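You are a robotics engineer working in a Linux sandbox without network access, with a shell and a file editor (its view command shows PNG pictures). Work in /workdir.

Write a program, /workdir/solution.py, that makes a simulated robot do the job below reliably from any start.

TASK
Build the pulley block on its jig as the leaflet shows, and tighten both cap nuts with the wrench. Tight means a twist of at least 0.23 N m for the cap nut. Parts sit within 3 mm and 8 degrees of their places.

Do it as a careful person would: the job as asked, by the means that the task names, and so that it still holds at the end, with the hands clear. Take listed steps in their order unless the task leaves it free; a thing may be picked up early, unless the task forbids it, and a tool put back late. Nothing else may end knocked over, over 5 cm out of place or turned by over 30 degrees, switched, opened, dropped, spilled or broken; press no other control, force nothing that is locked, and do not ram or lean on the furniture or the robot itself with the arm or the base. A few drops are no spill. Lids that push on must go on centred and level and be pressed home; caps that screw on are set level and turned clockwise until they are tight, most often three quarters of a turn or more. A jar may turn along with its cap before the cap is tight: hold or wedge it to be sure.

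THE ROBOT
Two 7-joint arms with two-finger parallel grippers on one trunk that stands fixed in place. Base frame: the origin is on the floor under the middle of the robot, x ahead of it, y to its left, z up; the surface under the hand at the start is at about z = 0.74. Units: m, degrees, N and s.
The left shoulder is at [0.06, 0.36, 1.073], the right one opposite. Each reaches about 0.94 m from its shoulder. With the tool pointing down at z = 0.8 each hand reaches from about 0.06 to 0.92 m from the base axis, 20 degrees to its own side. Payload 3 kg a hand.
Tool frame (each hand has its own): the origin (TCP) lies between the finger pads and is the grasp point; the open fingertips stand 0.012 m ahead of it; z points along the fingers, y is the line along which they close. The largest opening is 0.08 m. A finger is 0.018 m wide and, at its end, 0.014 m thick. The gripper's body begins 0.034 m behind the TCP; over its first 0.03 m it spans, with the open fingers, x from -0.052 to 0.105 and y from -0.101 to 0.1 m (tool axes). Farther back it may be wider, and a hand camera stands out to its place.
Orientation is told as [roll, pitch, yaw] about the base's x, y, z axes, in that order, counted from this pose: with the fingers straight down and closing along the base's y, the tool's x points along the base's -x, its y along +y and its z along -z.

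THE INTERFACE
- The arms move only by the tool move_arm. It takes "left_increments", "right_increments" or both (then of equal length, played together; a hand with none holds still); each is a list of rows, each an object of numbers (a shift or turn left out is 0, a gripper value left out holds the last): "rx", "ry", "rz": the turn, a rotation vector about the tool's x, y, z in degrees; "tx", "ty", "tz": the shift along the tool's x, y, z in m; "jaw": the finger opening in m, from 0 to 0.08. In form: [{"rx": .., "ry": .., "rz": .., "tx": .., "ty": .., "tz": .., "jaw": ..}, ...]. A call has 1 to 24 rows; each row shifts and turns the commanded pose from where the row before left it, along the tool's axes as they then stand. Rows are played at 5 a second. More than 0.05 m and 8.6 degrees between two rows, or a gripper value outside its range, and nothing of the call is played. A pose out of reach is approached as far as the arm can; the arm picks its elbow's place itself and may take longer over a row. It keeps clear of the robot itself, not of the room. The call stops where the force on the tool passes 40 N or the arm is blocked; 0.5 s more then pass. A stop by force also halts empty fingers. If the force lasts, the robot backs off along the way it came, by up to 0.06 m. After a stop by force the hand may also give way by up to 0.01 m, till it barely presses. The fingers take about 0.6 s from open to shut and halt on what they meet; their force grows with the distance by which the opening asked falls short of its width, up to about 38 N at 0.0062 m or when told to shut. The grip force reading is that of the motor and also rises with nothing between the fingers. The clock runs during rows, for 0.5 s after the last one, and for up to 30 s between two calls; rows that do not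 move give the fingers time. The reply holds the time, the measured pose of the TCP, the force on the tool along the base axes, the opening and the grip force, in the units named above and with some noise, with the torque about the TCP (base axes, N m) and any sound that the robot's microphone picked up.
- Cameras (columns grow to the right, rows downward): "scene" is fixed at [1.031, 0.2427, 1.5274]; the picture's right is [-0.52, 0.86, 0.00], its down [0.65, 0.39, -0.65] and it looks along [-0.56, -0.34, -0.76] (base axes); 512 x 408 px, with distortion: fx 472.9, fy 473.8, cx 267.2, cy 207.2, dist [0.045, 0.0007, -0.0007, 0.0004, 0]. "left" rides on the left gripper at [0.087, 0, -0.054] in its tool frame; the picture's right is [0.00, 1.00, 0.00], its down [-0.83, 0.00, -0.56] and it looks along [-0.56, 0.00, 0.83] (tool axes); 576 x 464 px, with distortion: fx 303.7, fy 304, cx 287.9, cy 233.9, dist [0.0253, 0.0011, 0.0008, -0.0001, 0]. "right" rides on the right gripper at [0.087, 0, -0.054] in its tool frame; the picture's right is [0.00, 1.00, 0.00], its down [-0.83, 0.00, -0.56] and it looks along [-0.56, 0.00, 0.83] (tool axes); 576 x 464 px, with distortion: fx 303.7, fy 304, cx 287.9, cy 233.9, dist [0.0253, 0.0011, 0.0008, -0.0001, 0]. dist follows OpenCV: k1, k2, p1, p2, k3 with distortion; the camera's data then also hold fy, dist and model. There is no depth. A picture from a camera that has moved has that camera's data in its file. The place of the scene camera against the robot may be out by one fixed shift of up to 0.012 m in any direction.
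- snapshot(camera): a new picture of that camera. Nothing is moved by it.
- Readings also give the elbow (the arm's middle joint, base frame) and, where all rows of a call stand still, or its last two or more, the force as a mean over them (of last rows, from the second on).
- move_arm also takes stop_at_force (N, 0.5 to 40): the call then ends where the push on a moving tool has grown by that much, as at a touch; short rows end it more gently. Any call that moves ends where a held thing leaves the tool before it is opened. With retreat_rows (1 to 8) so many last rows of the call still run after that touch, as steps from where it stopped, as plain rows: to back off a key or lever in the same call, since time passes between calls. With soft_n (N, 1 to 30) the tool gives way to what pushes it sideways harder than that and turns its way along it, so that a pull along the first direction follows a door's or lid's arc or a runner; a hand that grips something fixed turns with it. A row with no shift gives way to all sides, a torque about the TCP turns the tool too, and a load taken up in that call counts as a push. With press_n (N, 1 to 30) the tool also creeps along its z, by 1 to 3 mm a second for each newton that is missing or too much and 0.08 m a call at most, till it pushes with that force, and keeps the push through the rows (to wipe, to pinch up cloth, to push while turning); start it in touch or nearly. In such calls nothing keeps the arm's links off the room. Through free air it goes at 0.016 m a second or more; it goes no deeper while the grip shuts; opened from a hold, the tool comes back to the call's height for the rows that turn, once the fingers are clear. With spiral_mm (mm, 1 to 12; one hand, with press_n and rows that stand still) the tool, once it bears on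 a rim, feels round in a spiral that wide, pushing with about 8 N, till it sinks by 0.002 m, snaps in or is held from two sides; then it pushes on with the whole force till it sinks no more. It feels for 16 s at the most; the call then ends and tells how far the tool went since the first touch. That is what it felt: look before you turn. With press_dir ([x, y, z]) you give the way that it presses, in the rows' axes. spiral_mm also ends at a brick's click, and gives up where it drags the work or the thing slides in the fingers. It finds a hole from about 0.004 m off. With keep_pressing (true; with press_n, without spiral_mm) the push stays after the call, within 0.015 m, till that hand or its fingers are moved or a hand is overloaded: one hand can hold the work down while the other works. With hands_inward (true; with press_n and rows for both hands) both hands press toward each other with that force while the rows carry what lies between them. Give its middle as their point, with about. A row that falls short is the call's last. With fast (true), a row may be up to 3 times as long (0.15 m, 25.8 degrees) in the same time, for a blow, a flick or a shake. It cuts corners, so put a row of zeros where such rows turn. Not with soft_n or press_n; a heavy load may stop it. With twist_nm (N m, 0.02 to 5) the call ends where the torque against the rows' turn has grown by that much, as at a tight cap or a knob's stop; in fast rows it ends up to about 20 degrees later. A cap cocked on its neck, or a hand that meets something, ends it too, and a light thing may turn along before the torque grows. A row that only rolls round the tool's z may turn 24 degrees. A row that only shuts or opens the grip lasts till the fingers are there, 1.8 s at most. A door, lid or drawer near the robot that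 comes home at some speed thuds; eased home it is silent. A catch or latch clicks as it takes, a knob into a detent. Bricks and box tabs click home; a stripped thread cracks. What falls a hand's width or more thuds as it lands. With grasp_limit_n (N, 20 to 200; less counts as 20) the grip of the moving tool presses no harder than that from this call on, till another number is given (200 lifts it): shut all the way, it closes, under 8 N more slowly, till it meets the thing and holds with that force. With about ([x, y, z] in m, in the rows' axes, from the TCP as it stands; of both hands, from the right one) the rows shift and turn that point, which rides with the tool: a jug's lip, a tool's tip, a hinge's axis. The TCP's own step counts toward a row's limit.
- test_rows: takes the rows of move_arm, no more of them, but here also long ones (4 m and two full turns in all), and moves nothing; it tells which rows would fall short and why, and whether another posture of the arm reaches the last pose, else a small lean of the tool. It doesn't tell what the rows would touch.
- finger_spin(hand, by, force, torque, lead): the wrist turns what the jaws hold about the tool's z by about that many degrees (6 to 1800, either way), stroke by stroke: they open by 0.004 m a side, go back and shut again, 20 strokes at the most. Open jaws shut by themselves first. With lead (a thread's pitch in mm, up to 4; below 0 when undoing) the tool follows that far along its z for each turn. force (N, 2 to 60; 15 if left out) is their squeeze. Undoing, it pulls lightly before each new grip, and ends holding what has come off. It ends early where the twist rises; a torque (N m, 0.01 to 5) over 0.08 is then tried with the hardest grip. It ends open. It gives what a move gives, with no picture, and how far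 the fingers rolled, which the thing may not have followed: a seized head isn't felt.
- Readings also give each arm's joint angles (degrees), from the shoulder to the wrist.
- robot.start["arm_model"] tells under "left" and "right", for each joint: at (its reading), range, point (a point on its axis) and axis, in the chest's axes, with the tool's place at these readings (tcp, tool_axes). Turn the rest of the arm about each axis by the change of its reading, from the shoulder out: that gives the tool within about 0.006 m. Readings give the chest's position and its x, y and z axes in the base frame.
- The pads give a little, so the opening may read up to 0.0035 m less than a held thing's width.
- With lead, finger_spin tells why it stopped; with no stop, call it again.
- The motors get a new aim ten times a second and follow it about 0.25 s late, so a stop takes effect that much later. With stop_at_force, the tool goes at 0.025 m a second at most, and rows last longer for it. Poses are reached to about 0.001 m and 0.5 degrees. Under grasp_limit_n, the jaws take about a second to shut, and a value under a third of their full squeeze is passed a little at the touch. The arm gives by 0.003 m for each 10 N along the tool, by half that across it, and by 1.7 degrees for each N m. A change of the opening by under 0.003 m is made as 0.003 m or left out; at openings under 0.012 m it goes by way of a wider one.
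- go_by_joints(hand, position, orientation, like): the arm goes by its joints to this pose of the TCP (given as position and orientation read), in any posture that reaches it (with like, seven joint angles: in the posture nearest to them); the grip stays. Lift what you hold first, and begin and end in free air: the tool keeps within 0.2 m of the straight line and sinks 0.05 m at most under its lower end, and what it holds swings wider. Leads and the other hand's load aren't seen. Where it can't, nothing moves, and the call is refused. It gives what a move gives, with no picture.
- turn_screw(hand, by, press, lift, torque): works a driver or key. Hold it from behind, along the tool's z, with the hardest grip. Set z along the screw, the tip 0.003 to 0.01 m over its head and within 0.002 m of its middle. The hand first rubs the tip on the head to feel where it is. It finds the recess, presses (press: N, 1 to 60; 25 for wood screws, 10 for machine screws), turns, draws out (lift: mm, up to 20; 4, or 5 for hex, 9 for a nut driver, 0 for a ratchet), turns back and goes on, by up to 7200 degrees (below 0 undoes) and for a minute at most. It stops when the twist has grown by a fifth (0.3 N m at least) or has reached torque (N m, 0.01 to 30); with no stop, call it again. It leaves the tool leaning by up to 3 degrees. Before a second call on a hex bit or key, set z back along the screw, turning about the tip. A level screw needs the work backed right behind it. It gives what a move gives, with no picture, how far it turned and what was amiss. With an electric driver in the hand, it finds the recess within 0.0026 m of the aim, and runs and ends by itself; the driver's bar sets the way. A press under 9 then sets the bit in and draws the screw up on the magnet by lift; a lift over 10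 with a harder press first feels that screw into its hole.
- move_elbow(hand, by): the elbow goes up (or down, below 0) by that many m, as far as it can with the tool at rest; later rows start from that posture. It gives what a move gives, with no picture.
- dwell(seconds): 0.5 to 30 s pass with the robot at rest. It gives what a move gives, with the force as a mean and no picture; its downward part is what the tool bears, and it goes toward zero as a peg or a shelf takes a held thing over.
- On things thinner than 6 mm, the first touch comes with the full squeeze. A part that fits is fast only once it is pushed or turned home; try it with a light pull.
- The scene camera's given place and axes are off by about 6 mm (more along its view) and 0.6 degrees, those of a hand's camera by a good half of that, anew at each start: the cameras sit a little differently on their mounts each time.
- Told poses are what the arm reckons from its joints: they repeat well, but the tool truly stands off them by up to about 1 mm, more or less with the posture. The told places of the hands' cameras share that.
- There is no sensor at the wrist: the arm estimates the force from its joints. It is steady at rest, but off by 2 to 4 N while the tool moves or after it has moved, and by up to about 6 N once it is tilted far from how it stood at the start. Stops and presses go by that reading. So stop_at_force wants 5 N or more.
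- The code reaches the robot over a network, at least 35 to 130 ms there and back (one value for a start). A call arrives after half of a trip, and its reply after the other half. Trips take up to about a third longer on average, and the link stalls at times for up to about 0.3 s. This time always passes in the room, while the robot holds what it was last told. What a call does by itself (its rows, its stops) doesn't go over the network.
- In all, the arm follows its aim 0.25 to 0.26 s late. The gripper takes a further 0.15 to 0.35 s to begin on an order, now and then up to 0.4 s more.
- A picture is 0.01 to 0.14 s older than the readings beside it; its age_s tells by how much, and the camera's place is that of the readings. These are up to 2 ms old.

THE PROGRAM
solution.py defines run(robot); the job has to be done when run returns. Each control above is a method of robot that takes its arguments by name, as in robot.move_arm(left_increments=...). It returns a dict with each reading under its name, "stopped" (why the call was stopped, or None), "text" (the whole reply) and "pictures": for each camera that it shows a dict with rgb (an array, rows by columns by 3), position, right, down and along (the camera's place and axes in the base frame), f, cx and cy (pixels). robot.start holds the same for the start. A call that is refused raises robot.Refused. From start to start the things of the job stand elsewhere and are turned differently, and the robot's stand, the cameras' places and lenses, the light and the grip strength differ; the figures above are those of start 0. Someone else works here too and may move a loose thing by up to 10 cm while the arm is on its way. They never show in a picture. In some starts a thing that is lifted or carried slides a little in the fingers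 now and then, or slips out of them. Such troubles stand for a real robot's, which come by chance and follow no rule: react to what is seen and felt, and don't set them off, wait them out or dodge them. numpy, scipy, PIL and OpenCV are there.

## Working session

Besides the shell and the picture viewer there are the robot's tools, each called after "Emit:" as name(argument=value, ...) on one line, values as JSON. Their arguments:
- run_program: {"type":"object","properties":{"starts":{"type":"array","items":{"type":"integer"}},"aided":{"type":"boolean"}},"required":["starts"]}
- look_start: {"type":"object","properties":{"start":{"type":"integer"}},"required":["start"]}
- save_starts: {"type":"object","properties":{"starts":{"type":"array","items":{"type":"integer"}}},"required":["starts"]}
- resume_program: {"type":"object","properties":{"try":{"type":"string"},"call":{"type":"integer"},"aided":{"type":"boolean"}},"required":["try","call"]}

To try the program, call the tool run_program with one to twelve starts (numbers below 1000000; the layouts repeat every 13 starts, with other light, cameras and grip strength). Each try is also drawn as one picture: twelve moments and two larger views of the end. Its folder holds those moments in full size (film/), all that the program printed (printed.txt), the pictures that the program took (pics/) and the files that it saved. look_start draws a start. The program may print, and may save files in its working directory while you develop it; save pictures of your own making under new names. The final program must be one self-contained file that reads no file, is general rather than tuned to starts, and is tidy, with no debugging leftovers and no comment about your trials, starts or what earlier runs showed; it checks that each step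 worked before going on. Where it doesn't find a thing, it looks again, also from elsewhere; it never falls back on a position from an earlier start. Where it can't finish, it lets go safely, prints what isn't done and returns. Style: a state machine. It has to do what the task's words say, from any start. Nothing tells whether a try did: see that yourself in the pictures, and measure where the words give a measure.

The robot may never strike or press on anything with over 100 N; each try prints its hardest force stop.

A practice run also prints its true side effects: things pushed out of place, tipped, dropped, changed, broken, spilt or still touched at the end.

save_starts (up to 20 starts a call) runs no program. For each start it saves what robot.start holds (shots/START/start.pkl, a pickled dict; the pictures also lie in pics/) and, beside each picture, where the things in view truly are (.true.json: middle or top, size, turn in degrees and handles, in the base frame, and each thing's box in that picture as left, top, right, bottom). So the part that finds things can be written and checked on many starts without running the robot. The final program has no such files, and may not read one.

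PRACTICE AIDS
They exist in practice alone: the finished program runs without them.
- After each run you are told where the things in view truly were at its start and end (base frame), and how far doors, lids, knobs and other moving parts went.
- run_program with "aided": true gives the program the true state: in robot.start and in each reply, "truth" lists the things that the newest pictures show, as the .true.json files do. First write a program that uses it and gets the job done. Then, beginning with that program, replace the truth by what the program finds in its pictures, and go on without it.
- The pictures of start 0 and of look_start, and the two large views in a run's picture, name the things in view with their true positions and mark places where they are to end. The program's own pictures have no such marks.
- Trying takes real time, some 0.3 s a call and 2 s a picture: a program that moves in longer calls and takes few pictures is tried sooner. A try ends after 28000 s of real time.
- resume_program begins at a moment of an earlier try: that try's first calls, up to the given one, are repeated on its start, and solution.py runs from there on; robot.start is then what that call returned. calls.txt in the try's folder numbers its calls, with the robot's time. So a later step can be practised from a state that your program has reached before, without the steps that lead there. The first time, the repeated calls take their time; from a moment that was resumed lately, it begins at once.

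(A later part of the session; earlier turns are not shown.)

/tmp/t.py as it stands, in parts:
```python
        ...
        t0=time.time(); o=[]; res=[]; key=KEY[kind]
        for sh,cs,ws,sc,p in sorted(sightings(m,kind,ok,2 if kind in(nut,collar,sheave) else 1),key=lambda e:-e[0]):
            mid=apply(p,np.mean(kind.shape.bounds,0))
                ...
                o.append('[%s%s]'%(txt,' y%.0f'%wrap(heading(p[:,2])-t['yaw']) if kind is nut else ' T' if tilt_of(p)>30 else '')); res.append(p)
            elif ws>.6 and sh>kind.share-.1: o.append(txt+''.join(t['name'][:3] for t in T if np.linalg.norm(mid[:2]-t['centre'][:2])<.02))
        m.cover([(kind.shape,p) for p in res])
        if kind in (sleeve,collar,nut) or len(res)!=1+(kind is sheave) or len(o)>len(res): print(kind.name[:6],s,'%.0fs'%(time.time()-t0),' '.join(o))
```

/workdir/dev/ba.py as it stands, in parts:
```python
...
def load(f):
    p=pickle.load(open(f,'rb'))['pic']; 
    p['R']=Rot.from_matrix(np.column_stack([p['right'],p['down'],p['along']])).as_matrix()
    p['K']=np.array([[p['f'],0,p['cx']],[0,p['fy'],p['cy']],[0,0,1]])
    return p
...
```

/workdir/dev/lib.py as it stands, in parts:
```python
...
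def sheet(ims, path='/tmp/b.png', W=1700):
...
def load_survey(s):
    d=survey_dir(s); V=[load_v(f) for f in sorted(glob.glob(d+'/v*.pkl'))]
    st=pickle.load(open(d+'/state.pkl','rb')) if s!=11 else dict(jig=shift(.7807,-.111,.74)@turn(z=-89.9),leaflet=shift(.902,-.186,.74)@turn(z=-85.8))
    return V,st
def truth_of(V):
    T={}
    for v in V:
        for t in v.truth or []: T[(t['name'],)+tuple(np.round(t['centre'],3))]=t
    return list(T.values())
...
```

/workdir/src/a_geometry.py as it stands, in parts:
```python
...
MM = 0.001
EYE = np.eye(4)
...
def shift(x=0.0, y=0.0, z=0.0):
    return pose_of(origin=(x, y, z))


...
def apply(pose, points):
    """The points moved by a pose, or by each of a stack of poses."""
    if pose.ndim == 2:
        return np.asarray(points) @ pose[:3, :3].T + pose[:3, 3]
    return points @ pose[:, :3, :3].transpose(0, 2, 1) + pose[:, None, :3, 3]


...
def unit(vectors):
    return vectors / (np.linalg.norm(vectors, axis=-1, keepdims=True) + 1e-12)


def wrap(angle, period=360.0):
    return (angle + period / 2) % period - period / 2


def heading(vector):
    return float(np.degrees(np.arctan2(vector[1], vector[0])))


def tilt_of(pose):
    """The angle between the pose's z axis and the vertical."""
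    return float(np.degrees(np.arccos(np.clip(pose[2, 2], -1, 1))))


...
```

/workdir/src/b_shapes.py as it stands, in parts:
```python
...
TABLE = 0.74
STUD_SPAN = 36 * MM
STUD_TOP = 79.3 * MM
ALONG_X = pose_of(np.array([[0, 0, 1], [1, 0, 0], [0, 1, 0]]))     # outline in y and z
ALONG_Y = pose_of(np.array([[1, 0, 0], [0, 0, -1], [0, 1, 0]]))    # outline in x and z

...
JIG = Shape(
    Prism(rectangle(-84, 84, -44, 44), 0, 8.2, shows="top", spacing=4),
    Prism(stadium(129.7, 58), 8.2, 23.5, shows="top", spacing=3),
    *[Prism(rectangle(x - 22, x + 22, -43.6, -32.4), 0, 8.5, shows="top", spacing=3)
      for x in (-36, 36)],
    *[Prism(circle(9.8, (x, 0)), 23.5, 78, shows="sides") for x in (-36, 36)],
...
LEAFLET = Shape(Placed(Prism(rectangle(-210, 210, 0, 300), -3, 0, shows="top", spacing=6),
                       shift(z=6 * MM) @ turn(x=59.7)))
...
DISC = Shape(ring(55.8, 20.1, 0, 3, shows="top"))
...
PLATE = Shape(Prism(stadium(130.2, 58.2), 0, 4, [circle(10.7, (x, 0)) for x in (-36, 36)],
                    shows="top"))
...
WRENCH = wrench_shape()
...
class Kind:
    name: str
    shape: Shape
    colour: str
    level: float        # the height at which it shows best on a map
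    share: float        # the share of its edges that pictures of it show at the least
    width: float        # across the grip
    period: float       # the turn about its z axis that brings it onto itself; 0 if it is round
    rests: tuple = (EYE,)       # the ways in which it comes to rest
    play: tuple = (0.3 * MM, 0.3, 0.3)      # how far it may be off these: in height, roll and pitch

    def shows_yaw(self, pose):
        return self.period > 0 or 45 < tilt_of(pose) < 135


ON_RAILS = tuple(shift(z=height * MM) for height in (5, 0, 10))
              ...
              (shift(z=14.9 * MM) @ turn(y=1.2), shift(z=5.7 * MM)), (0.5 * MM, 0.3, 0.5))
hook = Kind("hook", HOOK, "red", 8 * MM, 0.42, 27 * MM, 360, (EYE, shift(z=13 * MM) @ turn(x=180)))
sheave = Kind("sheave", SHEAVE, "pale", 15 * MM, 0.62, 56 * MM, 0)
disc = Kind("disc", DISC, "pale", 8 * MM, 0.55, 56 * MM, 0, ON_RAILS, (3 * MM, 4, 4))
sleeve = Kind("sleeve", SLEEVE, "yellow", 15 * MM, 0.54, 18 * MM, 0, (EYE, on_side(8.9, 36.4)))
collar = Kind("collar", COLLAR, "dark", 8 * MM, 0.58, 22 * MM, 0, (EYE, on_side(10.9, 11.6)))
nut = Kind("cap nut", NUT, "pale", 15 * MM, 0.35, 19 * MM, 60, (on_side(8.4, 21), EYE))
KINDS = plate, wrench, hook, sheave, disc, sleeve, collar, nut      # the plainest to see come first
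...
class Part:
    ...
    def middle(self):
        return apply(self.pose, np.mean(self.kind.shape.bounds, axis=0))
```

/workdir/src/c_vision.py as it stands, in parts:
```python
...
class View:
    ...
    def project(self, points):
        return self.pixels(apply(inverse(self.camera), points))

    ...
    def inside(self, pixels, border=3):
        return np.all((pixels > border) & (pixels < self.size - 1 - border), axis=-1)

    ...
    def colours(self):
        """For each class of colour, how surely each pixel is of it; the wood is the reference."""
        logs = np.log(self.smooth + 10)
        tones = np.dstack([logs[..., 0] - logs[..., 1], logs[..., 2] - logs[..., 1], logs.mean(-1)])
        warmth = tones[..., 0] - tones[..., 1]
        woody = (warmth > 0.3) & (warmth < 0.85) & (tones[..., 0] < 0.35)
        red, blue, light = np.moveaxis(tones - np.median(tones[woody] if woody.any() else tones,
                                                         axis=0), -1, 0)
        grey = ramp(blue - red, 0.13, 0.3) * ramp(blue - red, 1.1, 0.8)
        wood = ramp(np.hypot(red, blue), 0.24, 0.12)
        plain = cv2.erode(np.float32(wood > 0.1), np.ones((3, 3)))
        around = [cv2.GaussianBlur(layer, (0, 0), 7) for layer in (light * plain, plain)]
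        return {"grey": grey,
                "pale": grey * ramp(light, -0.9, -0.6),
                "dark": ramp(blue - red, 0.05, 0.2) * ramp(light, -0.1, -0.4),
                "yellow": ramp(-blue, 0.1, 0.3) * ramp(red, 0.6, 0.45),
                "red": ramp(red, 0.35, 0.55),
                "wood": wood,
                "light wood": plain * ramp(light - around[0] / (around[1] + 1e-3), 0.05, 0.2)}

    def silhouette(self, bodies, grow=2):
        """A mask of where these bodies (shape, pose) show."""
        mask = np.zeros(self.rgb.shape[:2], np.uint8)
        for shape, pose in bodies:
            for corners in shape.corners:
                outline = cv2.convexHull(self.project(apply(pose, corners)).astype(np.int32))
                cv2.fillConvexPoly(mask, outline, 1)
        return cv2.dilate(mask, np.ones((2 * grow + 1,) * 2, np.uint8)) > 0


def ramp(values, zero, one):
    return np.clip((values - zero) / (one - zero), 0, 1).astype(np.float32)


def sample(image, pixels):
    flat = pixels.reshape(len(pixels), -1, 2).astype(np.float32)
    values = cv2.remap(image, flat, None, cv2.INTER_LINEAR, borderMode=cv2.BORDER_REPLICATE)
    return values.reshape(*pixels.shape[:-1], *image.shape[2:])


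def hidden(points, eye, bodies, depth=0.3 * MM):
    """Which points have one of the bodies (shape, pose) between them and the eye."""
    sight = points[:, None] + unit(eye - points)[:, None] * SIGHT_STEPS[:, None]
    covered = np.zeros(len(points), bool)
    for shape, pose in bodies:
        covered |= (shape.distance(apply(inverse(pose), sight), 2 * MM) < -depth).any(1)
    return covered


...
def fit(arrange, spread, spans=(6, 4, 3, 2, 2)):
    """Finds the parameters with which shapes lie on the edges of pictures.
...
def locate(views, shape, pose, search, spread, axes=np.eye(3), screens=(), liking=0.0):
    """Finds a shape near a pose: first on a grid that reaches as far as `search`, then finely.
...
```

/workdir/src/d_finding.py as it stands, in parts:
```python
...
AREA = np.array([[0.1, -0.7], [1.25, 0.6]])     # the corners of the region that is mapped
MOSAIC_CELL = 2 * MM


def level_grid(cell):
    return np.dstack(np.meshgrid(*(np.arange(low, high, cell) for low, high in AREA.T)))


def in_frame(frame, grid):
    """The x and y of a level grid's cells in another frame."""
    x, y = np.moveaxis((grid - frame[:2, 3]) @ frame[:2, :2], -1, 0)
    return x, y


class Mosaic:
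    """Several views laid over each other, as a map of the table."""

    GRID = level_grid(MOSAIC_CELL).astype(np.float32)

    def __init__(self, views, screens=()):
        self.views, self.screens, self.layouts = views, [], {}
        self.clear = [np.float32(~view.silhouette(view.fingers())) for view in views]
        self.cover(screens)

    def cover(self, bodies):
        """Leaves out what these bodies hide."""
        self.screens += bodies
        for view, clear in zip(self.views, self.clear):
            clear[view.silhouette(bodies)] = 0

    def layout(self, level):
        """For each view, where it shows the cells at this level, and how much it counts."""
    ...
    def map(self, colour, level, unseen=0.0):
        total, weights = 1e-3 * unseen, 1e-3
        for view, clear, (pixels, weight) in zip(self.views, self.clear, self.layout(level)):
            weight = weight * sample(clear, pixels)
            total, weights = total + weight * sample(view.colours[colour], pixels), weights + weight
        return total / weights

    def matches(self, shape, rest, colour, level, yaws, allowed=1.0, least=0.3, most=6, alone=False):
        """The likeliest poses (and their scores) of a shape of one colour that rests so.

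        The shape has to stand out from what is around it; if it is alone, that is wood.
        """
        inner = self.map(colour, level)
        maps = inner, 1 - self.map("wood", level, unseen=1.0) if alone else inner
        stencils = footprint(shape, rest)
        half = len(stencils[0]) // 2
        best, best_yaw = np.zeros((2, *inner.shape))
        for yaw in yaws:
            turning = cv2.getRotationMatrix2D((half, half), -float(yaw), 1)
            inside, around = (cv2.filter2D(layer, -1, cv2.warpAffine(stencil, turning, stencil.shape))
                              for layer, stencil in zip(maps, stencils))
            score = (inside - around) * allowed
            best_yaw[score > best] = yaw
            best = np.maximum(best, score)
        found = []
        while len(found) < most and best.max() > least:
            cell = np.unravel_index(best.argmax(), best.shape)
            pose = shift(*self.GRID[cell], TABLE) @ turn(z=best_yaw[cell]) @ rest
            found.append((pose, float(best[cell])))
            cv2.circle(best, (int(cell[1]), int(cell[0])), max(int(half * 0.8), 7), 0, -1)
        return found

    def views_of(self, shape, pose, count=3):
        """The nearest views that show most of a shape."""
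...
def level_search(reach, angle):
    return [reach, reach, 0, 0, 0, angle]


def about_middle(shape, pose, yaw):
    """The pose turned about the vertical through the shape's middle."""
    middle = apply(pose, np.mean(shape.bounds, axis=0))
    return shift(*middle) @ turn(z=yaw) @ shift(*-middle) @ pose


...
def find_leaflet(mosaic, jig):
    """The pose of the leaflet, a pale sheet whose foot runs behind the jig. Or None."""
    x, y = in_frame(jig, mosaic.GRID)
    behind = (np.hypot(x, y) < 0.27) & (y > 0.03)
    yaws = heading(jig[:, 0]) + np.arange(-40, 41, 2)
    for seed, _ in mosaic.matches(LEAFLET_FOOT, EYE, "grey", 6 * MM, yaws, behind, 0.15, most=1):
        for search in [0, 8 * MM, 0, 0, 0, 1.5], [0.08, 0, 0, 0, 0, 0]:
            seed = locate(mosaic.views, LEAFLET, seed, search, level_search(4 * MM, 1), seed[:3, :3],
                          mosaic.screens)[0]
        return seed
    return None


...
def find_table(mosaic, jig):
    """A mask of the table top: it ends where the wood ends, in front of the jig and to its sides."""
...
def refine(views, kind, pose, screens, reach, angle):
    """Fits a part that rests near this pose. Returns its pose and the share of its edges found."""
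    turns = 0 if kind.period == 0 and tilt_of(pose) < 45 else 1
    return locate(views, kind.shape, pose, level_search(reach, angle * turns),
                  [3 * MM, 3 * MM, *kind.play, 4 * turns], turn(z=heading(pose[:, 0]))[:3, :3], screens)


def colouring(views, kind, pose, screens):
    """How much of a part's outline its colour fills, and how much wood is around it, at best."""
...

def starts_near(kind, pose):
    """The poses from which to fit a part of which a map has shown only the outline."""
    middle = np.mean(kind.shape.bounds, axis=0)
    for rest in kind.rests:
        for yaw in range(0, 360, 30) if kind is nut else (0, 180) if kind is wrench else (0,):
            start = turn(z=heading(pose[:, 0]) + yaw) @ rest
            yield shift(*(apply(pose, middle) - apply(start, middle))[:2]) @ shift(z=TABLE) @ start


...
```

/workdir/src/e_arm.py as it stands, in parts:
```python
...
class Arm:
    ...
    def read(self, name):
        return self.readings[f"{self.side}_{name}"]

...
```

```bash
cd /workdir; python - <<'EOF'
p='src/c_vision.py'; s=open(p).read()
a=s.index('        grey = ramp(blue - red'); b=s.index('    def silhouette')
s=s[:a]+'''        wood = ramp(np.hypot(red, blue), 0.24, 0.12)
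        plain = cv2.erode(np.float32(wood > 0.1), np.ones((3, 3)))
        near, far = (light - cv2.GaussianBlur(light * plain, (0, 0), blur)
                     / (cv2.GaussianBlur(plain, (0, 0), blur) + 0.01) for blur in (7, 20))
        grey = ramp(blue - red, 0.13, 0.3) * ramp(blue - red, 1.1, 0.8)
        return {"wood": wood,
                "light wood": plain * ramp(near, 0.05, 0.2),
                "grey": grey,
                "pale": grey * ramp(far, -0.45, -0.2),
                "dark": ramp(blue - red, 0.05, 0.2) * ramp(far, -0.1, -0.4),
                "black": ramp(far, -0.6, -1.0),
                "yellow": ramp(-blue, 0.1, 0.3) * ramp(red, 0.6, 0.45),
                "red": ramp(red, 0.35, 0.55)}

'''+s[b:]
open(p,'w').write(s)
p='src/d_finding.py'; s=open(p).read()
a=s.index('def starts_near')
s=s[:a]+'''def mouth_first(views, pose):
    """From -1 to 1: whether a nut shows its black mouth at the end where it should be."""
    votes = [0.0]
    for view in views:
        for end, sign in ((0, -1), (21 * MM, 1)):
            point = apply(pose, [0, 0, end])
            pixel = view.project(point)
            if sign * unit(view.camera[:3, 3] - point) @ pose[:3, 2] > 0.35 and view.inside(pixel):
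                votes.append(sign * (1 - 2 * sample(view.colours["black"], pixel[None])[0]))
    return float(np.clip(sum(votes), -1, 1))


def best_fit(views, kind, pose, screens, reach):
    """Like refine(), for a part of which only the outline is known so far."""
    yaws = range(0, 360, 30) if kind is nut else (0, 180) if kind is wrench else (0,)
    starts = [about_middle(kind.shape, pose, yaw) for yaw in yaws]
    starts += [shift(z=rise) @ start for rise in kind.rises for start in starts]
    fits = [refine(views, kind, start, screens, reach, 15 if kind.reach < 0.025 else 5)
            for start in starts]
    return max(fits, key=lambda fit: fit[1] + (0.1 * mouth_first(views, fit[0]) if kind is nut else 0))


def sightings(mosaic, kind, allowed, count):
    """Where the mosaic shows parts of a kind, the clearest first."""
    found = []
    for rest in kind.rests:
        rest = shift(*-Part(kind, rest).middle[:2]) @ rest
        step = min(np.degrees(6 * MM / kind.reach), 30)
        yaws = np.arange(0, 360 if kind.period == 360 else 180, step) if kind.shows_yaw(rest) else [0]
        for seed, score in mosaic.matches(kind.shape, rest, kind.colour, kind.level, yaws, allowed,
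                                          most=count + (1 if kind.reach > 0.025 else 4), alone=True):
            views = mosaic.views_of(kind.shape, seed)
            if colouring(views, kind, seed, mosaic.screens)[1] > 0.6:
                pose, share = best_fit(views, kind, seed, mosaic.screens, 9 * MM)
                fill, wood = colouring(views, kind, pose, mosaic.screens)
                found.append((share, fill, wood, score, pose))
    return found
'''
open(p,'w').write(s)
p='src/b_shapes.py'; s=open(p).read()
a=s.index('    rests: tuple'); b=s.index('hook = Kind')
s=s[:a]+'''    rests: tuple = (EYE,)       # the ways in which it comes to rest on the table
    rises: tuple = ()           # how much higher it may lie, on rails or rests
    play: tuple = (0.3 * MM, 0.3, 0.3)      # how far it may be off these: in height, roll and pitch

    @cached_property
    def reach(self):
        """How far it extends from its middle."""
        return np.linalg.norm(self.shape.hull - np.mean(self.shape.bounds, axis=0), axis=1).max()

    def shows_yaw(self, pose):
        return self.period > 0 or 45 < tilt_of(pose) < 135


plate = Kind("cheek plate", PLATE, "yellow", 8 * MM, 0.55, 58 * MM, 180,
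             rises=(5 * MM, 10 * MM), play=(3 * MM, 4, 2))
wrench = Kind("wrench", WRENCH, "grey", 15 * MM, 0.45, 17 * MM, 360, (shift(z=5.7 * MM),),
              rises=(9 * MM,), play=(0.5 * MM, 0.3, 1))
'''+s[b:]
s=s.replace('''disc = Kind("disc", DISC, "pale", 8 * MM, 0.55, 56 * MM, 0, ON_RAILS, (3 * MM, 4, 4))''','''disc = Kind("disc", DISC, "grey", 8 * MM, 0.55, 56 * MM, 0,
            rises=(5 * MM, 10 * MM), play=(3 * MM, 4, 4))''')
open(p,'w').write(s)
EOF
sed -i "s/key=lambda e:-e\[0\]):/key=lambda e:-e[0]-e[3]*.5):/; s/if kind in (sleeve,collar,nut) or len(res)!=1+(kind is sheave) or len(o)>len(res)/if kind in (collar,nut) or len(res)!=1+(kind is sheave) or len(o)>len(res)+(kind is hook)/; s/o.append(txt+''.join(t\['name'\]\[:3\] for t in T if np.linalg.norm(mid\[:2\]-t\['centre'\]\[:2\])<.02))/o.append(txt+''.join(t['name'][:3] for t in T if np.linalg.norm(mid[:2]-t['centre'][:2])<.02)+(str(mid[:2].round(2)) if ws>.9 and cs>.4 else ''))/; s/elif ws>.6 and/elif ws>.7 and/; /^    print('leafle'/d" /tmp/t.py
(python /tmp/t.py 0 1 2 3 4 5 > /tmp/o1 & python /tmp/t.py 6 7 8 9 10 12 > /tmp/o2; wait); cat /tmp/o1 /tmp/o2 | sort -s -k1,1
```

```text
cap nu 0 9s [58/69/100/81 y-1] [49/72/99/63 y-0] 33/97/76/74 28/66/76/66
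cap nu 1 11s [53/65/99/68 y1] [41/63/100/70 y-1] 41/96/73/48
cap nu 2 7s [42/73/100/74 y2] [39/63/100/69 y-0]
cap nu 3 9s [67/48/100/62 y0] (dup 42) 29/51/83/55
cap nu 4 9s [68/60/100/62 y1] (dup 43) 51/63/79/57 [44/36/85/60 y-5] (dup 40)
cap nu 5 10s [57/55/100/63 y0] [51/55/100/62 y-180] 50/91/73/52 (dup 36)
cap nu 6 10s [60/68/100/63 y0] [61/50/100/59 y0] (dup 36) (dup 36) 30/18/85/47
cap nu 7 12s [44/59/100/64 y180] 40/68/75/55 [28/55/98/74 y68] (dup 35) 40/67/76/48 42/78/75/41 37/73/78/35 37/81/73/33
cap nu 8 11s [54/73/100/71 y1] [56/52/100/63 y-0] (dup 35) (dup 35)
cap nu 9 6s [61/54/100/60 y-0] [55/51/100/60 y1] (dup 43)
cap nu 10 7s [56/59/100/73 y1] [60/49/100/59 y-0] (dup 36) (dup 38)
cap nu 12 12s [71/37/100/53 y0] [48/61/100/70 y1] 47/96/70/61 (dup 44) 26/61/75/63
collar 0 1s [71/75/100/70] [73/58/100/61] 50/82/91/71blu[0.97 0.04] 48/86/90/38blu[0.97 0.05]
collar 1 1s [70/70/99/79] [73/54/99/59] 49/84/90/70blu[0.96 0.04]
collar 2 1s [74/74/100/93] [70/71/100/96]
collar 3 1s [72/56/100/82] [70/64/100/69] 55/40/99/96bla[0.99 0.12] 55/39/100/76bla 48/88/100/62blu[0.92 0.2 ]
collar 4 1s [79/67/100/79] [72/71/100/81]
collar 5 1s [82/65/100/63] [73/54/99/48] 49/81/90/71blu[0.97 0.05]
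collar 6 1s [74/60/100/69] [73/59/100/65] 58/40/100/80bla[1.   0.13] 51/35/99/95bla 51/90/100/63blu[0.92 0.2 ]
collar 7 1s [68/71/100/87] [68/68/100/78] 52/81/93/31blu[0.97 0.09]
collar 8 1s [70/68/100/70] [75/66/100/51] 51/80/91/71blu[0.97 0.05] 48/85/90/69blu[0.97 0.05] 51/80/91/35blu[0.97 0.05]
collar 9 1s [81/60/100/88] [74/65/100/94] 52/81/92/69blu[0.97 0.04] 51/86/89/66blu 50/86/89/37blu 50/44/99/38[ 0.91 -0.16]
collar 10 1s [65/69/100/74] [76/66/100/53]
collar 12 1s [85/58/93/88] [76/68/100/72] 52/45/99/97bla[0.99 0.13] 57/47/100/84bla[1.   0.13] 52/89/100/63blu[0.92 0.2 ] 58/38/99/35bla
hook 3 4s [67/58/100/80] (dup 61) 33/45/94/35[0.47 0.05] 33/45/94/35[0.47 0.05]
hook 9 3s [68/59/100/77] (dup 62) 36/44/93/34[ 0.53 -0.1 ]
sheave 12 0s [83/79/100/87] [83/87/100/86] 57/82/99/84div[0.41 0.18]
sleeve 3 1s [77/89/100/56] 50/71/97/67yel[1.03 0.19] 46/50/99/59[1.   0.17]
sleeve 6 1s [80/60/100/65] 52/70/96/71yel[1.03 0.19] 46/47/98/67[1.01 0.17]
sleeve 12 1s [67/89/100/62] 51/72/98/67yel[1.03 0.2 ] 45/49/99/63[1.   0.17]
wrench 9 6s [74/71/97/78] 39/52/100/58[ 0.98 -0.12]
```

```bash
cd /workdir; python - <<'EOF'
p='src/c_vision.py'; s=open(p).read()
s=s.replace('''                "black": ramp(far, -0.6, -1.0),\n''','')
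open(p,'w').write(s)
p='src/d_finding.py'; s=open(p).read()
s=s.replace('''        for search in [0, 8 * MM, 0, 0, 0, 1.5], [0.08, 0, 0, 0, 0, 0]:
            seed = locate(mosaic.views, LEAFLET, seed, search, level_search(4 * MM, 1), seed[:3, :3],
                          mosaic.screens)[0]
        return seed''','''        return locate(mosaic.views, LEAFLET, seed, [0, 8 * MM, 0, 0, 0, 1.5], level_search(4 * MM, 1),
                      seed[:3, :3], mosaic.screens)[0]''')
s=s.replace('''    def matches(self''','''    def bare(self, places, level):
        """For places at a level: whether any view sees past them to the wood."""
        points = np.concatenate([places, np.full_like(places[..., :1], TABLE + level)], -1)
        past = False
        for view, clear in zip(self.views, self.clear):
            pixels = view.project(points)
            wood = cv2.erode(view.colours["wood"] * clear, np.ones((3, 3)))
            past = past | (view.inside(pixels) & (sample(wood, pixels) > 0.7))
        return past

    def matches(self''')
a=s.index('def mouth_first')
s=s[:a]+'''def best_fit(views, kind, pose, screens, reach):
    """Like refine(), for a part of which only the outline is known so far."""
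    yaws = range(0, 360, 30) if kind is nut else (0, 180) if kind is wrench else (0,)
    starts = [shift(z=rise) @ about_middle(kind.shape, pose, yaw)
              for yaw in yaws for rise in (0, *kind.rises)]
    angle = 15 if kind.reach < SMALL else 5
    return max((refine(views, kind, start, screens, reach, angle) for start in starts),
               key=lambda entry: entry[1])


def sightings(mosaic, kind, allowed, count):
    """The parts of a kind that the mosaic shows, the clearest first."""
    found = []
    for rest in kind.rests:
        rest = shift(*-Part(kind, rest).middle[:2]) @ rest
        yaws = np.arange(0, 360 if kind.period == 360 else 180,
                         min(np.degrees(6 * MM / kind.reach), 30)) if kind.shows_yaw(rest) else [0]
        for seed, score in mosaic.matches(kind.shape, rest, kind.colour, kind.level, yaws, allowed,
                                          most=count + (3 if kind.reach < SMALL else 1), alone=True):
            views = mosaic.views_of(kind.shape, seed)
            pose, share = best_fit(views, kind, seed, mosaic.screens, 9 * MM)
            fill, wood = colouring(views, kind, pose, mosaic.screens)
            if share > kind.share and fill > 0.3 and wood > 0.6:
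                found.append((share + (score + fill) / 2, Part(kind, pose)))
    return [part for _, part in sorted(found, key=lambda entry: -entry[0])]


def find_parts(mosaic, kinds, allowed):
    """Looks for one part for each of these kinds, and covers in the mosaic those it finds."""
    parts = []
    for kind in filter(kinds.count, KINDS):
        if kind.reach < SMALL:
            bulky = np.uint8(mosaic.map("wood", 8 * MM, unseen=1.0) < 0.5)
            allowed = allowed & ~cv2.morphologyEx(bulky, cv2.MORPH_OPEN, round_kernel(17)).view(bool)
        chosen = []
        for part in sightings(mosaic, kind, allowed, kinds.count(kind)):
            if all(np.linalg.norm(part.middle - other.middle) > 0.018 for other in parts + chosen):
                chosen.append(part)
        chosen = chosen[:kinds.count(kind)]
        mosaic.cover([part.body for part in chosen])
        parts += chosen
    return parts


def strange_heights(mosaic, allowed):
    """A map of how high the things stand that the mosaic shows and has not covered."""
    strange = allowed & (mosaic.map("wood", 0.0, unseen=1.0) < 0.4) & ~mosaic.bare(mosaic.GRID, 0.0)
    strange = cv2.morphologyEx(np.uint8(strange), cv2.MORPH_OPEN, round_kernel(5)) > 0
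    heights = np.zeros(strange.shape, np.float32)
    for level in np.arange(6, 100, 6) * MM:
        heights[strange] = level
        if strange.any():
            strange[strange] = ~mosaic.bare(mosaic.GRID[strange], level)
    return cv2.dilate(heights, round_kernel(3))


def leaflet_heights(leaflet, margin, mosaic=None):
    """A map of the leaflet's slope. It goes on to both sides, except where the table is bare."""
    x, y = in_frame(leaflet, Mosaic.GRID)
    heights = (y > -margin) * np.clip(6 * MM + 1.72 * (y + margin), 6 * MM, 0.27)
    if mosaic is not None:
        columns = np.arange(-0.7, 0.7, MOSAIC_CELL)
        strip = np.dstack(np.meshgrid(columns, np.arange(0, 0.05, MOSAIC_CELL)))
        bare = mosaic.bare(strip @ leaflet[:2, :2].T + leaflet[:2, 3], 0.0).mean(0) > 0.8
        heights *= np.interp(x, columns, ~ndimage.binary_erosion(bare, iterations=2)) > 0
    return heights.astype(np.float32)
'''
s=s.replace('''def level_grid(cell):
    return np.dstack(np.meshgrid(*(np.arange(low, high, cell) for low, high in AREA.T)))
''','''def round_kernel(across):
    return cv2.getStructuringElement(cv2.MORPH_ELLIPSE, (across, across))
''')
s=s.replace("MOSAIC_CELL = 2 * MM\n","MOSAIC_CELL = 2 * MM\nSMALL = 25 * MM         # a small part extends less than this from its middle\n")
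s=s.replace("    GRID = level_grid(MOSAIC_CELL).astype(np.float32)\n","    GRID = np.float32(np.dstack(np.meshgrid(*(np.arange(*ends, MOSAIC_CELL) for ends in AREA.T))))\n")
open(p,'w').write(s)
p='src/b_shapes.py'; s=open(p).read()
s=s.replace('''"pale", 15 * MM, 0.35, 19''','''"pale", 15 * MM, 0.25, 19''')
open(p,'w').write(s)
EOF
cat > /tmp/t.py <<'EOF'
exec(open('/workdir/dev/lib.py').read())
KEY={plate:'plate',wrench:'wrench',hook:'hook',sheave:'sheave',disc:'disc',sleeve:'sleeve',collar:'collar',nut:'nut'}
for s in map(int,sys.argv[1:]):
    V,st=load_survey(s); S=[v for v in V if v.tag=='survey']; T=truth_of(V); t0=time.time()
    jig=st['jig']; m=Mosaic(S,[(JIG,jig)])
    lf=find_leaflet(m,jig)
    top=find_table(m,jig); lx,ly=in_frame(lf,m.GRID); ok=top&(ly<0)&(np.hypot(m.GRID[...,0]-.06,abs(m.GRID[...,1])-.36)<.97)
    parts=find_parts(m,[plate,wrench,hook,sheave,sheave,disc,sleeve,collar,collar,nut,nut],ok); o=[]
    for p in parts:
        d,t=min([(np.linalg.norm(p.middle[:2]-t['centre'][:2]),t) for t in T if KEY[p.kind] in t['name']]+[(9,None)],key=lambda e:e[0])
        if d>.003 or p.kind is nut or (tilt_of(p.pose)>30): o.append('%s d%.0f t%.0f y%.0f'%(p.kind.name,d*1e3,tilt_of(p.pose),wrap(heading(p.pose[:,2])-t['yaw'])))
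    g=np.maximum(strange_heights(m,top),leaflet_heights(lf,2*MM,m)); lw=m.map('light wood',.01)
    pickle.dump(dict(jig=jig,leaflet=lf,top=top,ground=g,light=lw,parts=[(p.kind.name,p.pose) for p in parts]),open('/tmp/bench%d.pkl'%s,'wb'))
    print(s,len(parts),'%.0fs'%(time.time()-t0),o)
EOF
(python /tmp/t.py 0 1 2 3 4 5 > /tmp/o1 & python /tmp/t.py 6 7 8 9 10 12 11 > /tmp/o2; wait); cat /tmp/o1 /tmp/o2
cat > /tmp/t2.py <<'EOF'
exec(open('/workdir/dev/lib.py').read())
ims=[]
for s in (0,3,4,8,10,12):
    d=pickle.load(open('/tmp/bench%d.pkl'%s,'rb')); g=d['ground']
    im=cv2.applyColorMap(np.clip(g*2550,0,255).astype(np.uint8),cv2.COLORMAP_JET)[:,:,::-1]*(g>0)[...,None]+(g==0)[...,None]*(d['top'][...,None]*60+d['light'][...,None]*190)
    im=np.ascontiguousarray(im.astype(np.uint8))
    for n,p in d['parts']:
        k=[k for k in KINDS if k.name==n][0]
        for q in apply(p,k.shape.hull): im[int((q[1]-AREA[0,1])/.002+.5),int((q[0]-AREA[0,0])/.002+.5)]=(255,0,255)
    im=im[::-1]; ims.append(im[150:500,30:560] if s!=4 else np.rot90(im[70:600,170:520]))
sheet(ims,W=1600)
EOF
python /tmp/t2.py
```

```text
0 11 27s ['cap nut d1 t90 y-1', 'cap nut d0 t90 y-0']
1 11 26s ['cap nut d1 t90 y1', 'cap nut d390 t90 y175']
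2 11 23s ['cap nut d1 t90 y2', 'cap nut d0 t90 y-0']
3 11 25s ['cap nut d2 t90 y0', 'cap nut d25 t90 y-1']
6 11 26s ['cap nut d1 t90 y0', 'cap nut d270 t90 y70']
7 11 25s ['cap nut d383 t90 y-31', 'cap nut d0 t90 y-0']
8 11 26s ['cap nut d1 t90 y1', 'cap nut d1 t90 y-0']
9 11 23s ['cap nut d356 t90 y-12', 'cap nut d1 t90 y-0']
10 11 24s ['cap nut d1 t90 y1', 'cap nut d1 t90 y-0']
12 11 24s ['cap nut d205 t90 y107', 'cap nut d0 t90 y0']Traceback (most recent call last):
  File "/tmp/t.py", line 12, in <module>
    g=np.maximum(strange_heights(m,top),leaflet_heights(lf,2*MM,m)); lw=m.map('light wood',.01)
                 ~~~~~~~~~~~~~~~^^^^^^^
  File "/workdir/src/d_finding.py", line 267, in strange_heights
    strange[strange] = ~mosaic.bare(mosaic.GRID[strange], level)
                        ~~~~~~~~~~~^^^^^^^^^^^^^^^^^^^^^^^^^^^^^
  File "/workdir/src/d_finding.py", line 63, in bare
    past = past | (view.inside(pixels) & (sample(wood, pixels) > 0.7))
                                          ~~~~~~^^^^^^^^^^^^^^
  File "/workdir/src/c_vision.py", line 101, in sample
    values = cv2.remap(image, flat, None, cv2.INTER_LINEAR, borderMode=cv2.BORDER_REPLICATE)
cv2.error: OpenCV(4.12.0) /io/opencv/modules/imgproc/src/imgwarp.cpp:1713: error: (-215:Assertion failed) dst.cols < SHRT_MAX && dst.rows < SHRT_MAX && src.cols < SHRT_MAX && src.rows < SHRT_MAX in function 'remap'

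Traceback (most recent call last):
  File "/tmp/t.py", line 12, in <module>
    g=np.maximum(strange_heights(m,top),leaflet_heights(lf,2*MM,m)); lw=m.map('light wood',.01)
                 ~~~~~~~~~~~~~~~^^^^^^^
  File "/workdir/src/d_finding.py", line 267, in strange_heights
    strange[strange] = ~mosaic.bare(mosaic.GRID[strange], level)
                        ~~~~~~~~~~~^^^^^^^^^^^^^^^^^^^^^^^^^^^^^
  File "/workdir/src/d_finding.py", line 63, in bare
    past = past | (view.inside(pixels) & (sample(wood, pixels) > 0.7))
                                          ~~~~~~^^^^^^^^^^^^^^
  File "/workdir/src/c_vision.py", line 101, in sample
    values = cv2.remap(image, flat, None, cv2.INTER_LINEAR, borderMode=cv2.BORDER_REPLICATE)
cv2.error: OpenCV(4.12.0) /io/opencv/modules/imgproc/src/imgwarp.cpp:1713: error: (-215:Assertion failed) dst.cols < SHRT_MAX && dst.rows < SHRT_MAX && src.cols < SHRT_MAX && src.rows < SHRT_MAX in function 'remap'

Traceback (most recent call last):
  File "/tmp/t2.py", line 4, in <module>
    d=pickle.load(open('/tmp/bench%d.pkl'%s,'rb')); g=d['ground']
                  ~~~~^^^^^^^^^^^^^^^^^^^^^^^^^^^
FileNotFoundError: [Errno 2] No such file or directory: '/tmp/bench4.pkl'
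```

View /tmp/b.png

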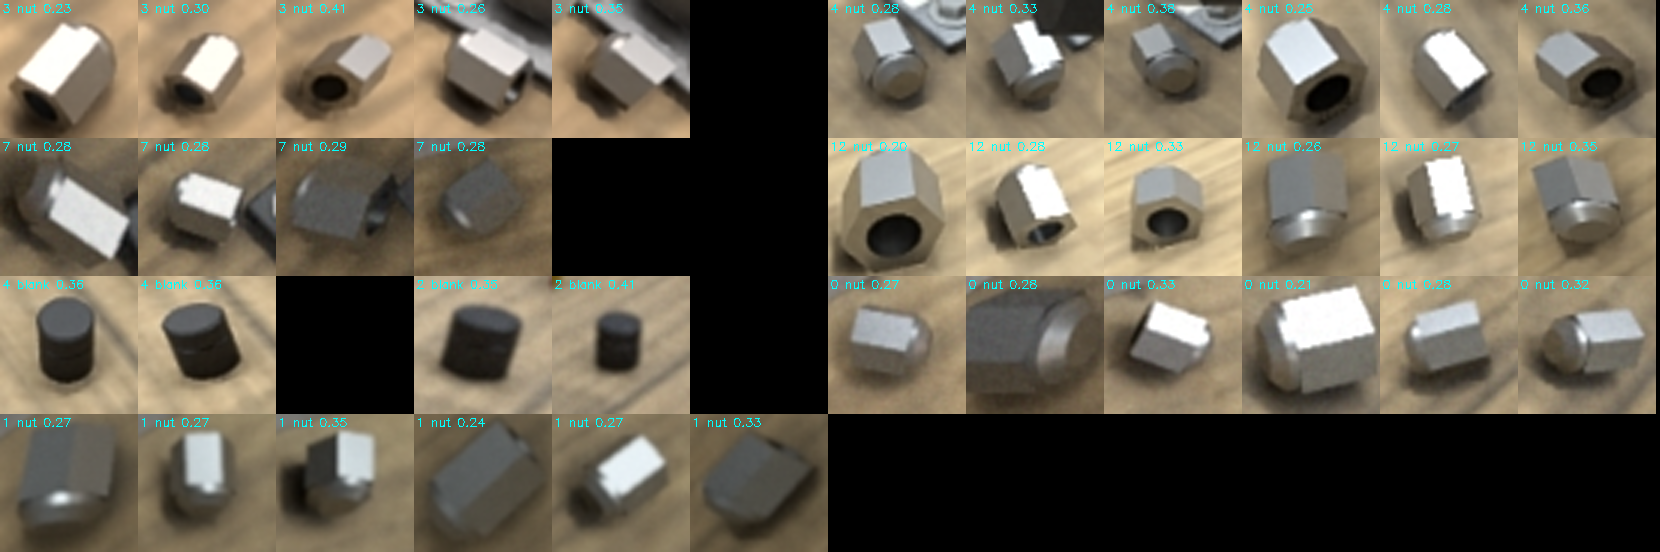

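```bash
cd /workdir; python - <<'EOF'
p='src/c_vision.py'; s=open(p).read()
a=s.index('def sample'); b=s.index('def hidden')
s=s[:a]+'''def sample(image, pixels):
    count = pixels.size // 2
    rows = np.resize(pixels.astype(np.float32), (count // 1000 + 1, 1000, 2))
    values = cv2.remap(image, rows, None, cv2.INTER_LINEAR, borderMode=cv2.BORDER_REPLICATE)
    return values.reshape(-1, *image.shape[2:])[:count].reshape(pixels.shape[:-1] + image.shape[2:])


'''+s[b:]
open(p,'w').write(s)
p='src/d_finding.py'; s=open(p).read()
s=s.replace('''        if strange.any():
            strange[strange] = ~mosaic.bare(mosaic.GRID[strange], level)''','''        strange[strange] = ~mosaic.bare(mosaic.GRID[strange], level)''')
s=s.replace('''            allowed = allowed & ~cv2.morphologyEx(bulky, cv2.MORPH_OPEN, round_kernel(17)).view(bool)''','''            allowed = allowed & (cv2.dilate(cv2.erode(bulky, round_kernel(17)), round_kernel(27)) == 0)''')
s=s.replace('''            if share > kind.share and fill > 0.3 and wood > 0.6:
                found.append((share + (score + fill) / 2, Part(kind, pose)))''','''            part = Part(kind, pose)
            if share > kind.share and fill > 0.3 and wood > 0.6 and value_at(allowed, part.middle):
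                found.append((share + score / 2 + wood, part))''')
s=s.replace('''def in_frame(''','''def value_at(grid, points, cell=MOSAIC_CELL):
    """What a map holds under these points."""
    cells = ((points[..., :2] - AREA[0].astype(np.float32)) / cell + 0.5).astype(np.int32)
    return grid[np.clip(cells[..., 1], 0, grid.shape[0] - 1),
                np.clip(cells[..., 0], 0, grid.shape[1] - 1)]


def in_frame(''')
open(p,'w').write(s)
EOF
(python /tmp/t.py 0 1 2 3 4 5 > /tmp/o1 & python /tmp/t.py 6 7 8 9 10 12 11 > /tmp/o2; wait); cat /tmp/o1 /tmp/o2; python /tmp/t2.py
```

```text
0 11 27s ['cap nut d1 t90 y-1', 'cap nut d0 t90 y-0']
1 11 27s ['cap nut d1 t90 y1', 'cap nut d0 t90 y-1']
2 11 25s ['cap nut d1 t90 y2', 'cap nut d0 t90 y-0']
3 11 27s ['cap nut d2 t90 y0', 'cap nut d25 t90 y-1']
4 11 24s ['cap nut d0 t90 y1', 'cap nut d3 t0 y7']
5 11 23s ['cap nut d1 t90 y-0', 'cap nut d1 t90 y0']
6 11 28s ['cap nut d1 t90 y0', 'cap nut d2 t90 y0']
7 11 27s ['cap nut d0 t90 y-0', 'cap nut d3 t0 y68']
8 11 29s ['cap nut d1 t90 y1', 'cap nut d1 t90 y-0']
9 11 25s ['cap nut d1 t90 y-0', 'cap nut d1 t90 y1']
10 11 24s ['cap nut d1 t90 y1', 'cap nut d1 t90 y-0']
12 11 24s ['cap nut d0 t90 y0', 'cap nut d4 t90 y-180']
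11 11 18s ['cap nut d453 t90 y144', 'cap nut d637 t0 y112']
```

View /tmp/b.png

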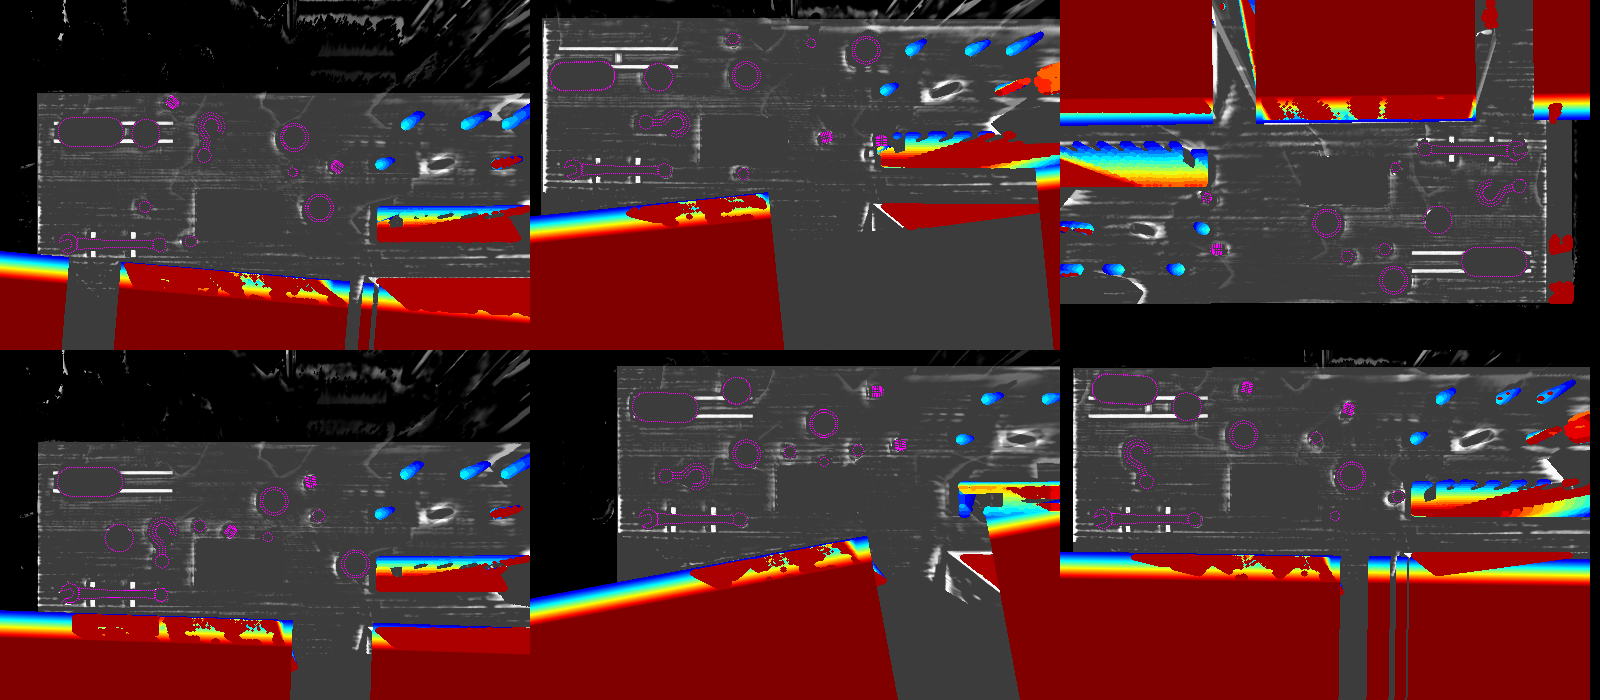

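```bash
cd /workdir; python - <<'EOF'
p='src/c_vision.py'; s=open(p).read()
s=s.replace('''        return {"wood": wood,''','''        return {"wood": wood * ramp(far, -0.85, -0.55),''')
open(p,'w').write(s)
p='src/d_finding.py'; s=open(p).read()
s=s.replace('''            allowed = allowed & (cv2.dilate(cv2.erode(bulky, round_kernel(17)), round_kernel(27)) == 0)''','''            allowed = allowed & (cv2.dilate(cv2.erode(bulky, np.ones((17, 17))), np.ones((21, 21))) == 0)''')
a=s.index('def strange_heights'); b=s.index('def leaflet_heights')
s=s[:a]+'''def strange_heights(mosaic, allowed, unknown):
    """A map of the heights of what the mosaic shows and has not covered.

    What the views cannot see over, and ground that is unknown, is taken to slope up like a leaflet.
    """
    strange = allowed & (mosaic.map("wood", 0.0, unseen=1.0) < 0.4) & ~mosaic.bare(mosaic.GRID, 0.0)
    strange = cv2.morphologyEx(np.uint8(strange), cv2.MORPH_OPEN, round_kernel(5)) > 0
    heights = np.zeros(strange.shape, np.float32)
    for level in np.arange(6, 61, 6) * MM:
        heights[strange] = level
        strange[strange] = ~mosaic.bare(mosaic.GRID[strange], level)
    inward = cv2.distanceTransform(np.uint8(strange | unknown), cv2.DIST_L2, 5) * MOSAIC_CELL
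    return np.maximum(cv2.dilate(heights, round_kernel(3)),
                      np.minimum(LEAFLET_SLOPE * inward, LEAFLET_TOP))


'''+s[b:]
s=s.replace("np.clip(6 * MM + 1.72 * (y + margin), 6 * MM, 0.27)","np.minimum(6 * MM + LEAFLET_SLOPE * (y + margin), LEAFLET_TOP)")
open(p,'w').write(s)
p='src/b_shapes.py'; s=open(p).read()
s=s.replace("STUD_TOP = 79.3 * MM\n","STUD_TOP = 79.3 * MM\nLEAFLET_SLOPE, LEAFLET_TOP = 1.72, 0.27\n")
open(p,'w').write(s)
s=open('/tmp/t.py').read()
s=s.replace("g=np.maximum(strange_heights(m,top),leaflet_heights(lf,2*MM,m));","lh=leaflet_heights(lf,2*MM,m); unk=(sum(w for _,w in m.layout(0.0))==0)&(in_frame(jig,m.GRID)[1]>.1); g=np.maximum(strange_heights(m,top&(leaflet_heights(lf,6*MM,m)==0),unk&(lh==0)),lh);")
s=s.replace("    print(s,len","    if s==4: x,y=in_frame(jig,m.GRID); w=m.map('wood',0.0,-1.0); print([round(float(w[(abs(x-a)<.004)&(y>-.25)&(y<.05)].mean()),2) for a in np.arange(.39,.49,.01)])\n    print(s,len")
open('/tmp/t.py','w').write(s)
EOF
(python /tmp/t.py 0 1 2 3 4 5 > /tmp/o1 & python /tmp/t.py 6 7 8 9 10 12 > /tmp/o2; wait); cat /tmp/o1 /tmp/o2; python /tmp/t2.py
```

```text
0 11 23s ['cap nut d1 t90 y-1', 'cap nut d0 t90 y-0']
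1 11 20s ['cap nut d1 t90 y1', 'cap nut d0 t90 y-1']
2 11 18s ['cap nut d1 t90 y2', 'cap nut d0 t90 y-1']
3 11 20s ['cap nut d2 t90 y0', 'cap nut d31 t90 y-91']
[1.0, 1.0, 0.76, 0.47, 0.47, 0.47, 0.48, 0.37, 0.12, 0.1]
4 11 19s ['cap nut d0 t90 y1', 'cap nut d3 t0 y12']
5 11 19s ['cap nut d1 t90 y-0', 'cap nut d1 t90 y0']
6 11 22s ['cap nut d1 t90 y0', 'cap nut d1 t90 y1']
7 11 20s ['cap nut d0 t90 y-0', 'cap nut d3 t0 y68']
8 11 20s ['cap nut d1 t90 y2', 'cap nut d1 t90 y-0']
9 11 18s ['cap nut d1 t90 y-0', 'cap nut d1 t90 y1']
10 11 19s ['cap nut d1 t90 y1', 'cap nut d1 t90 y0']
12 11 20s ['cap nut d4 t90 y-179', 'cap nut d2 t0 y-46']
```

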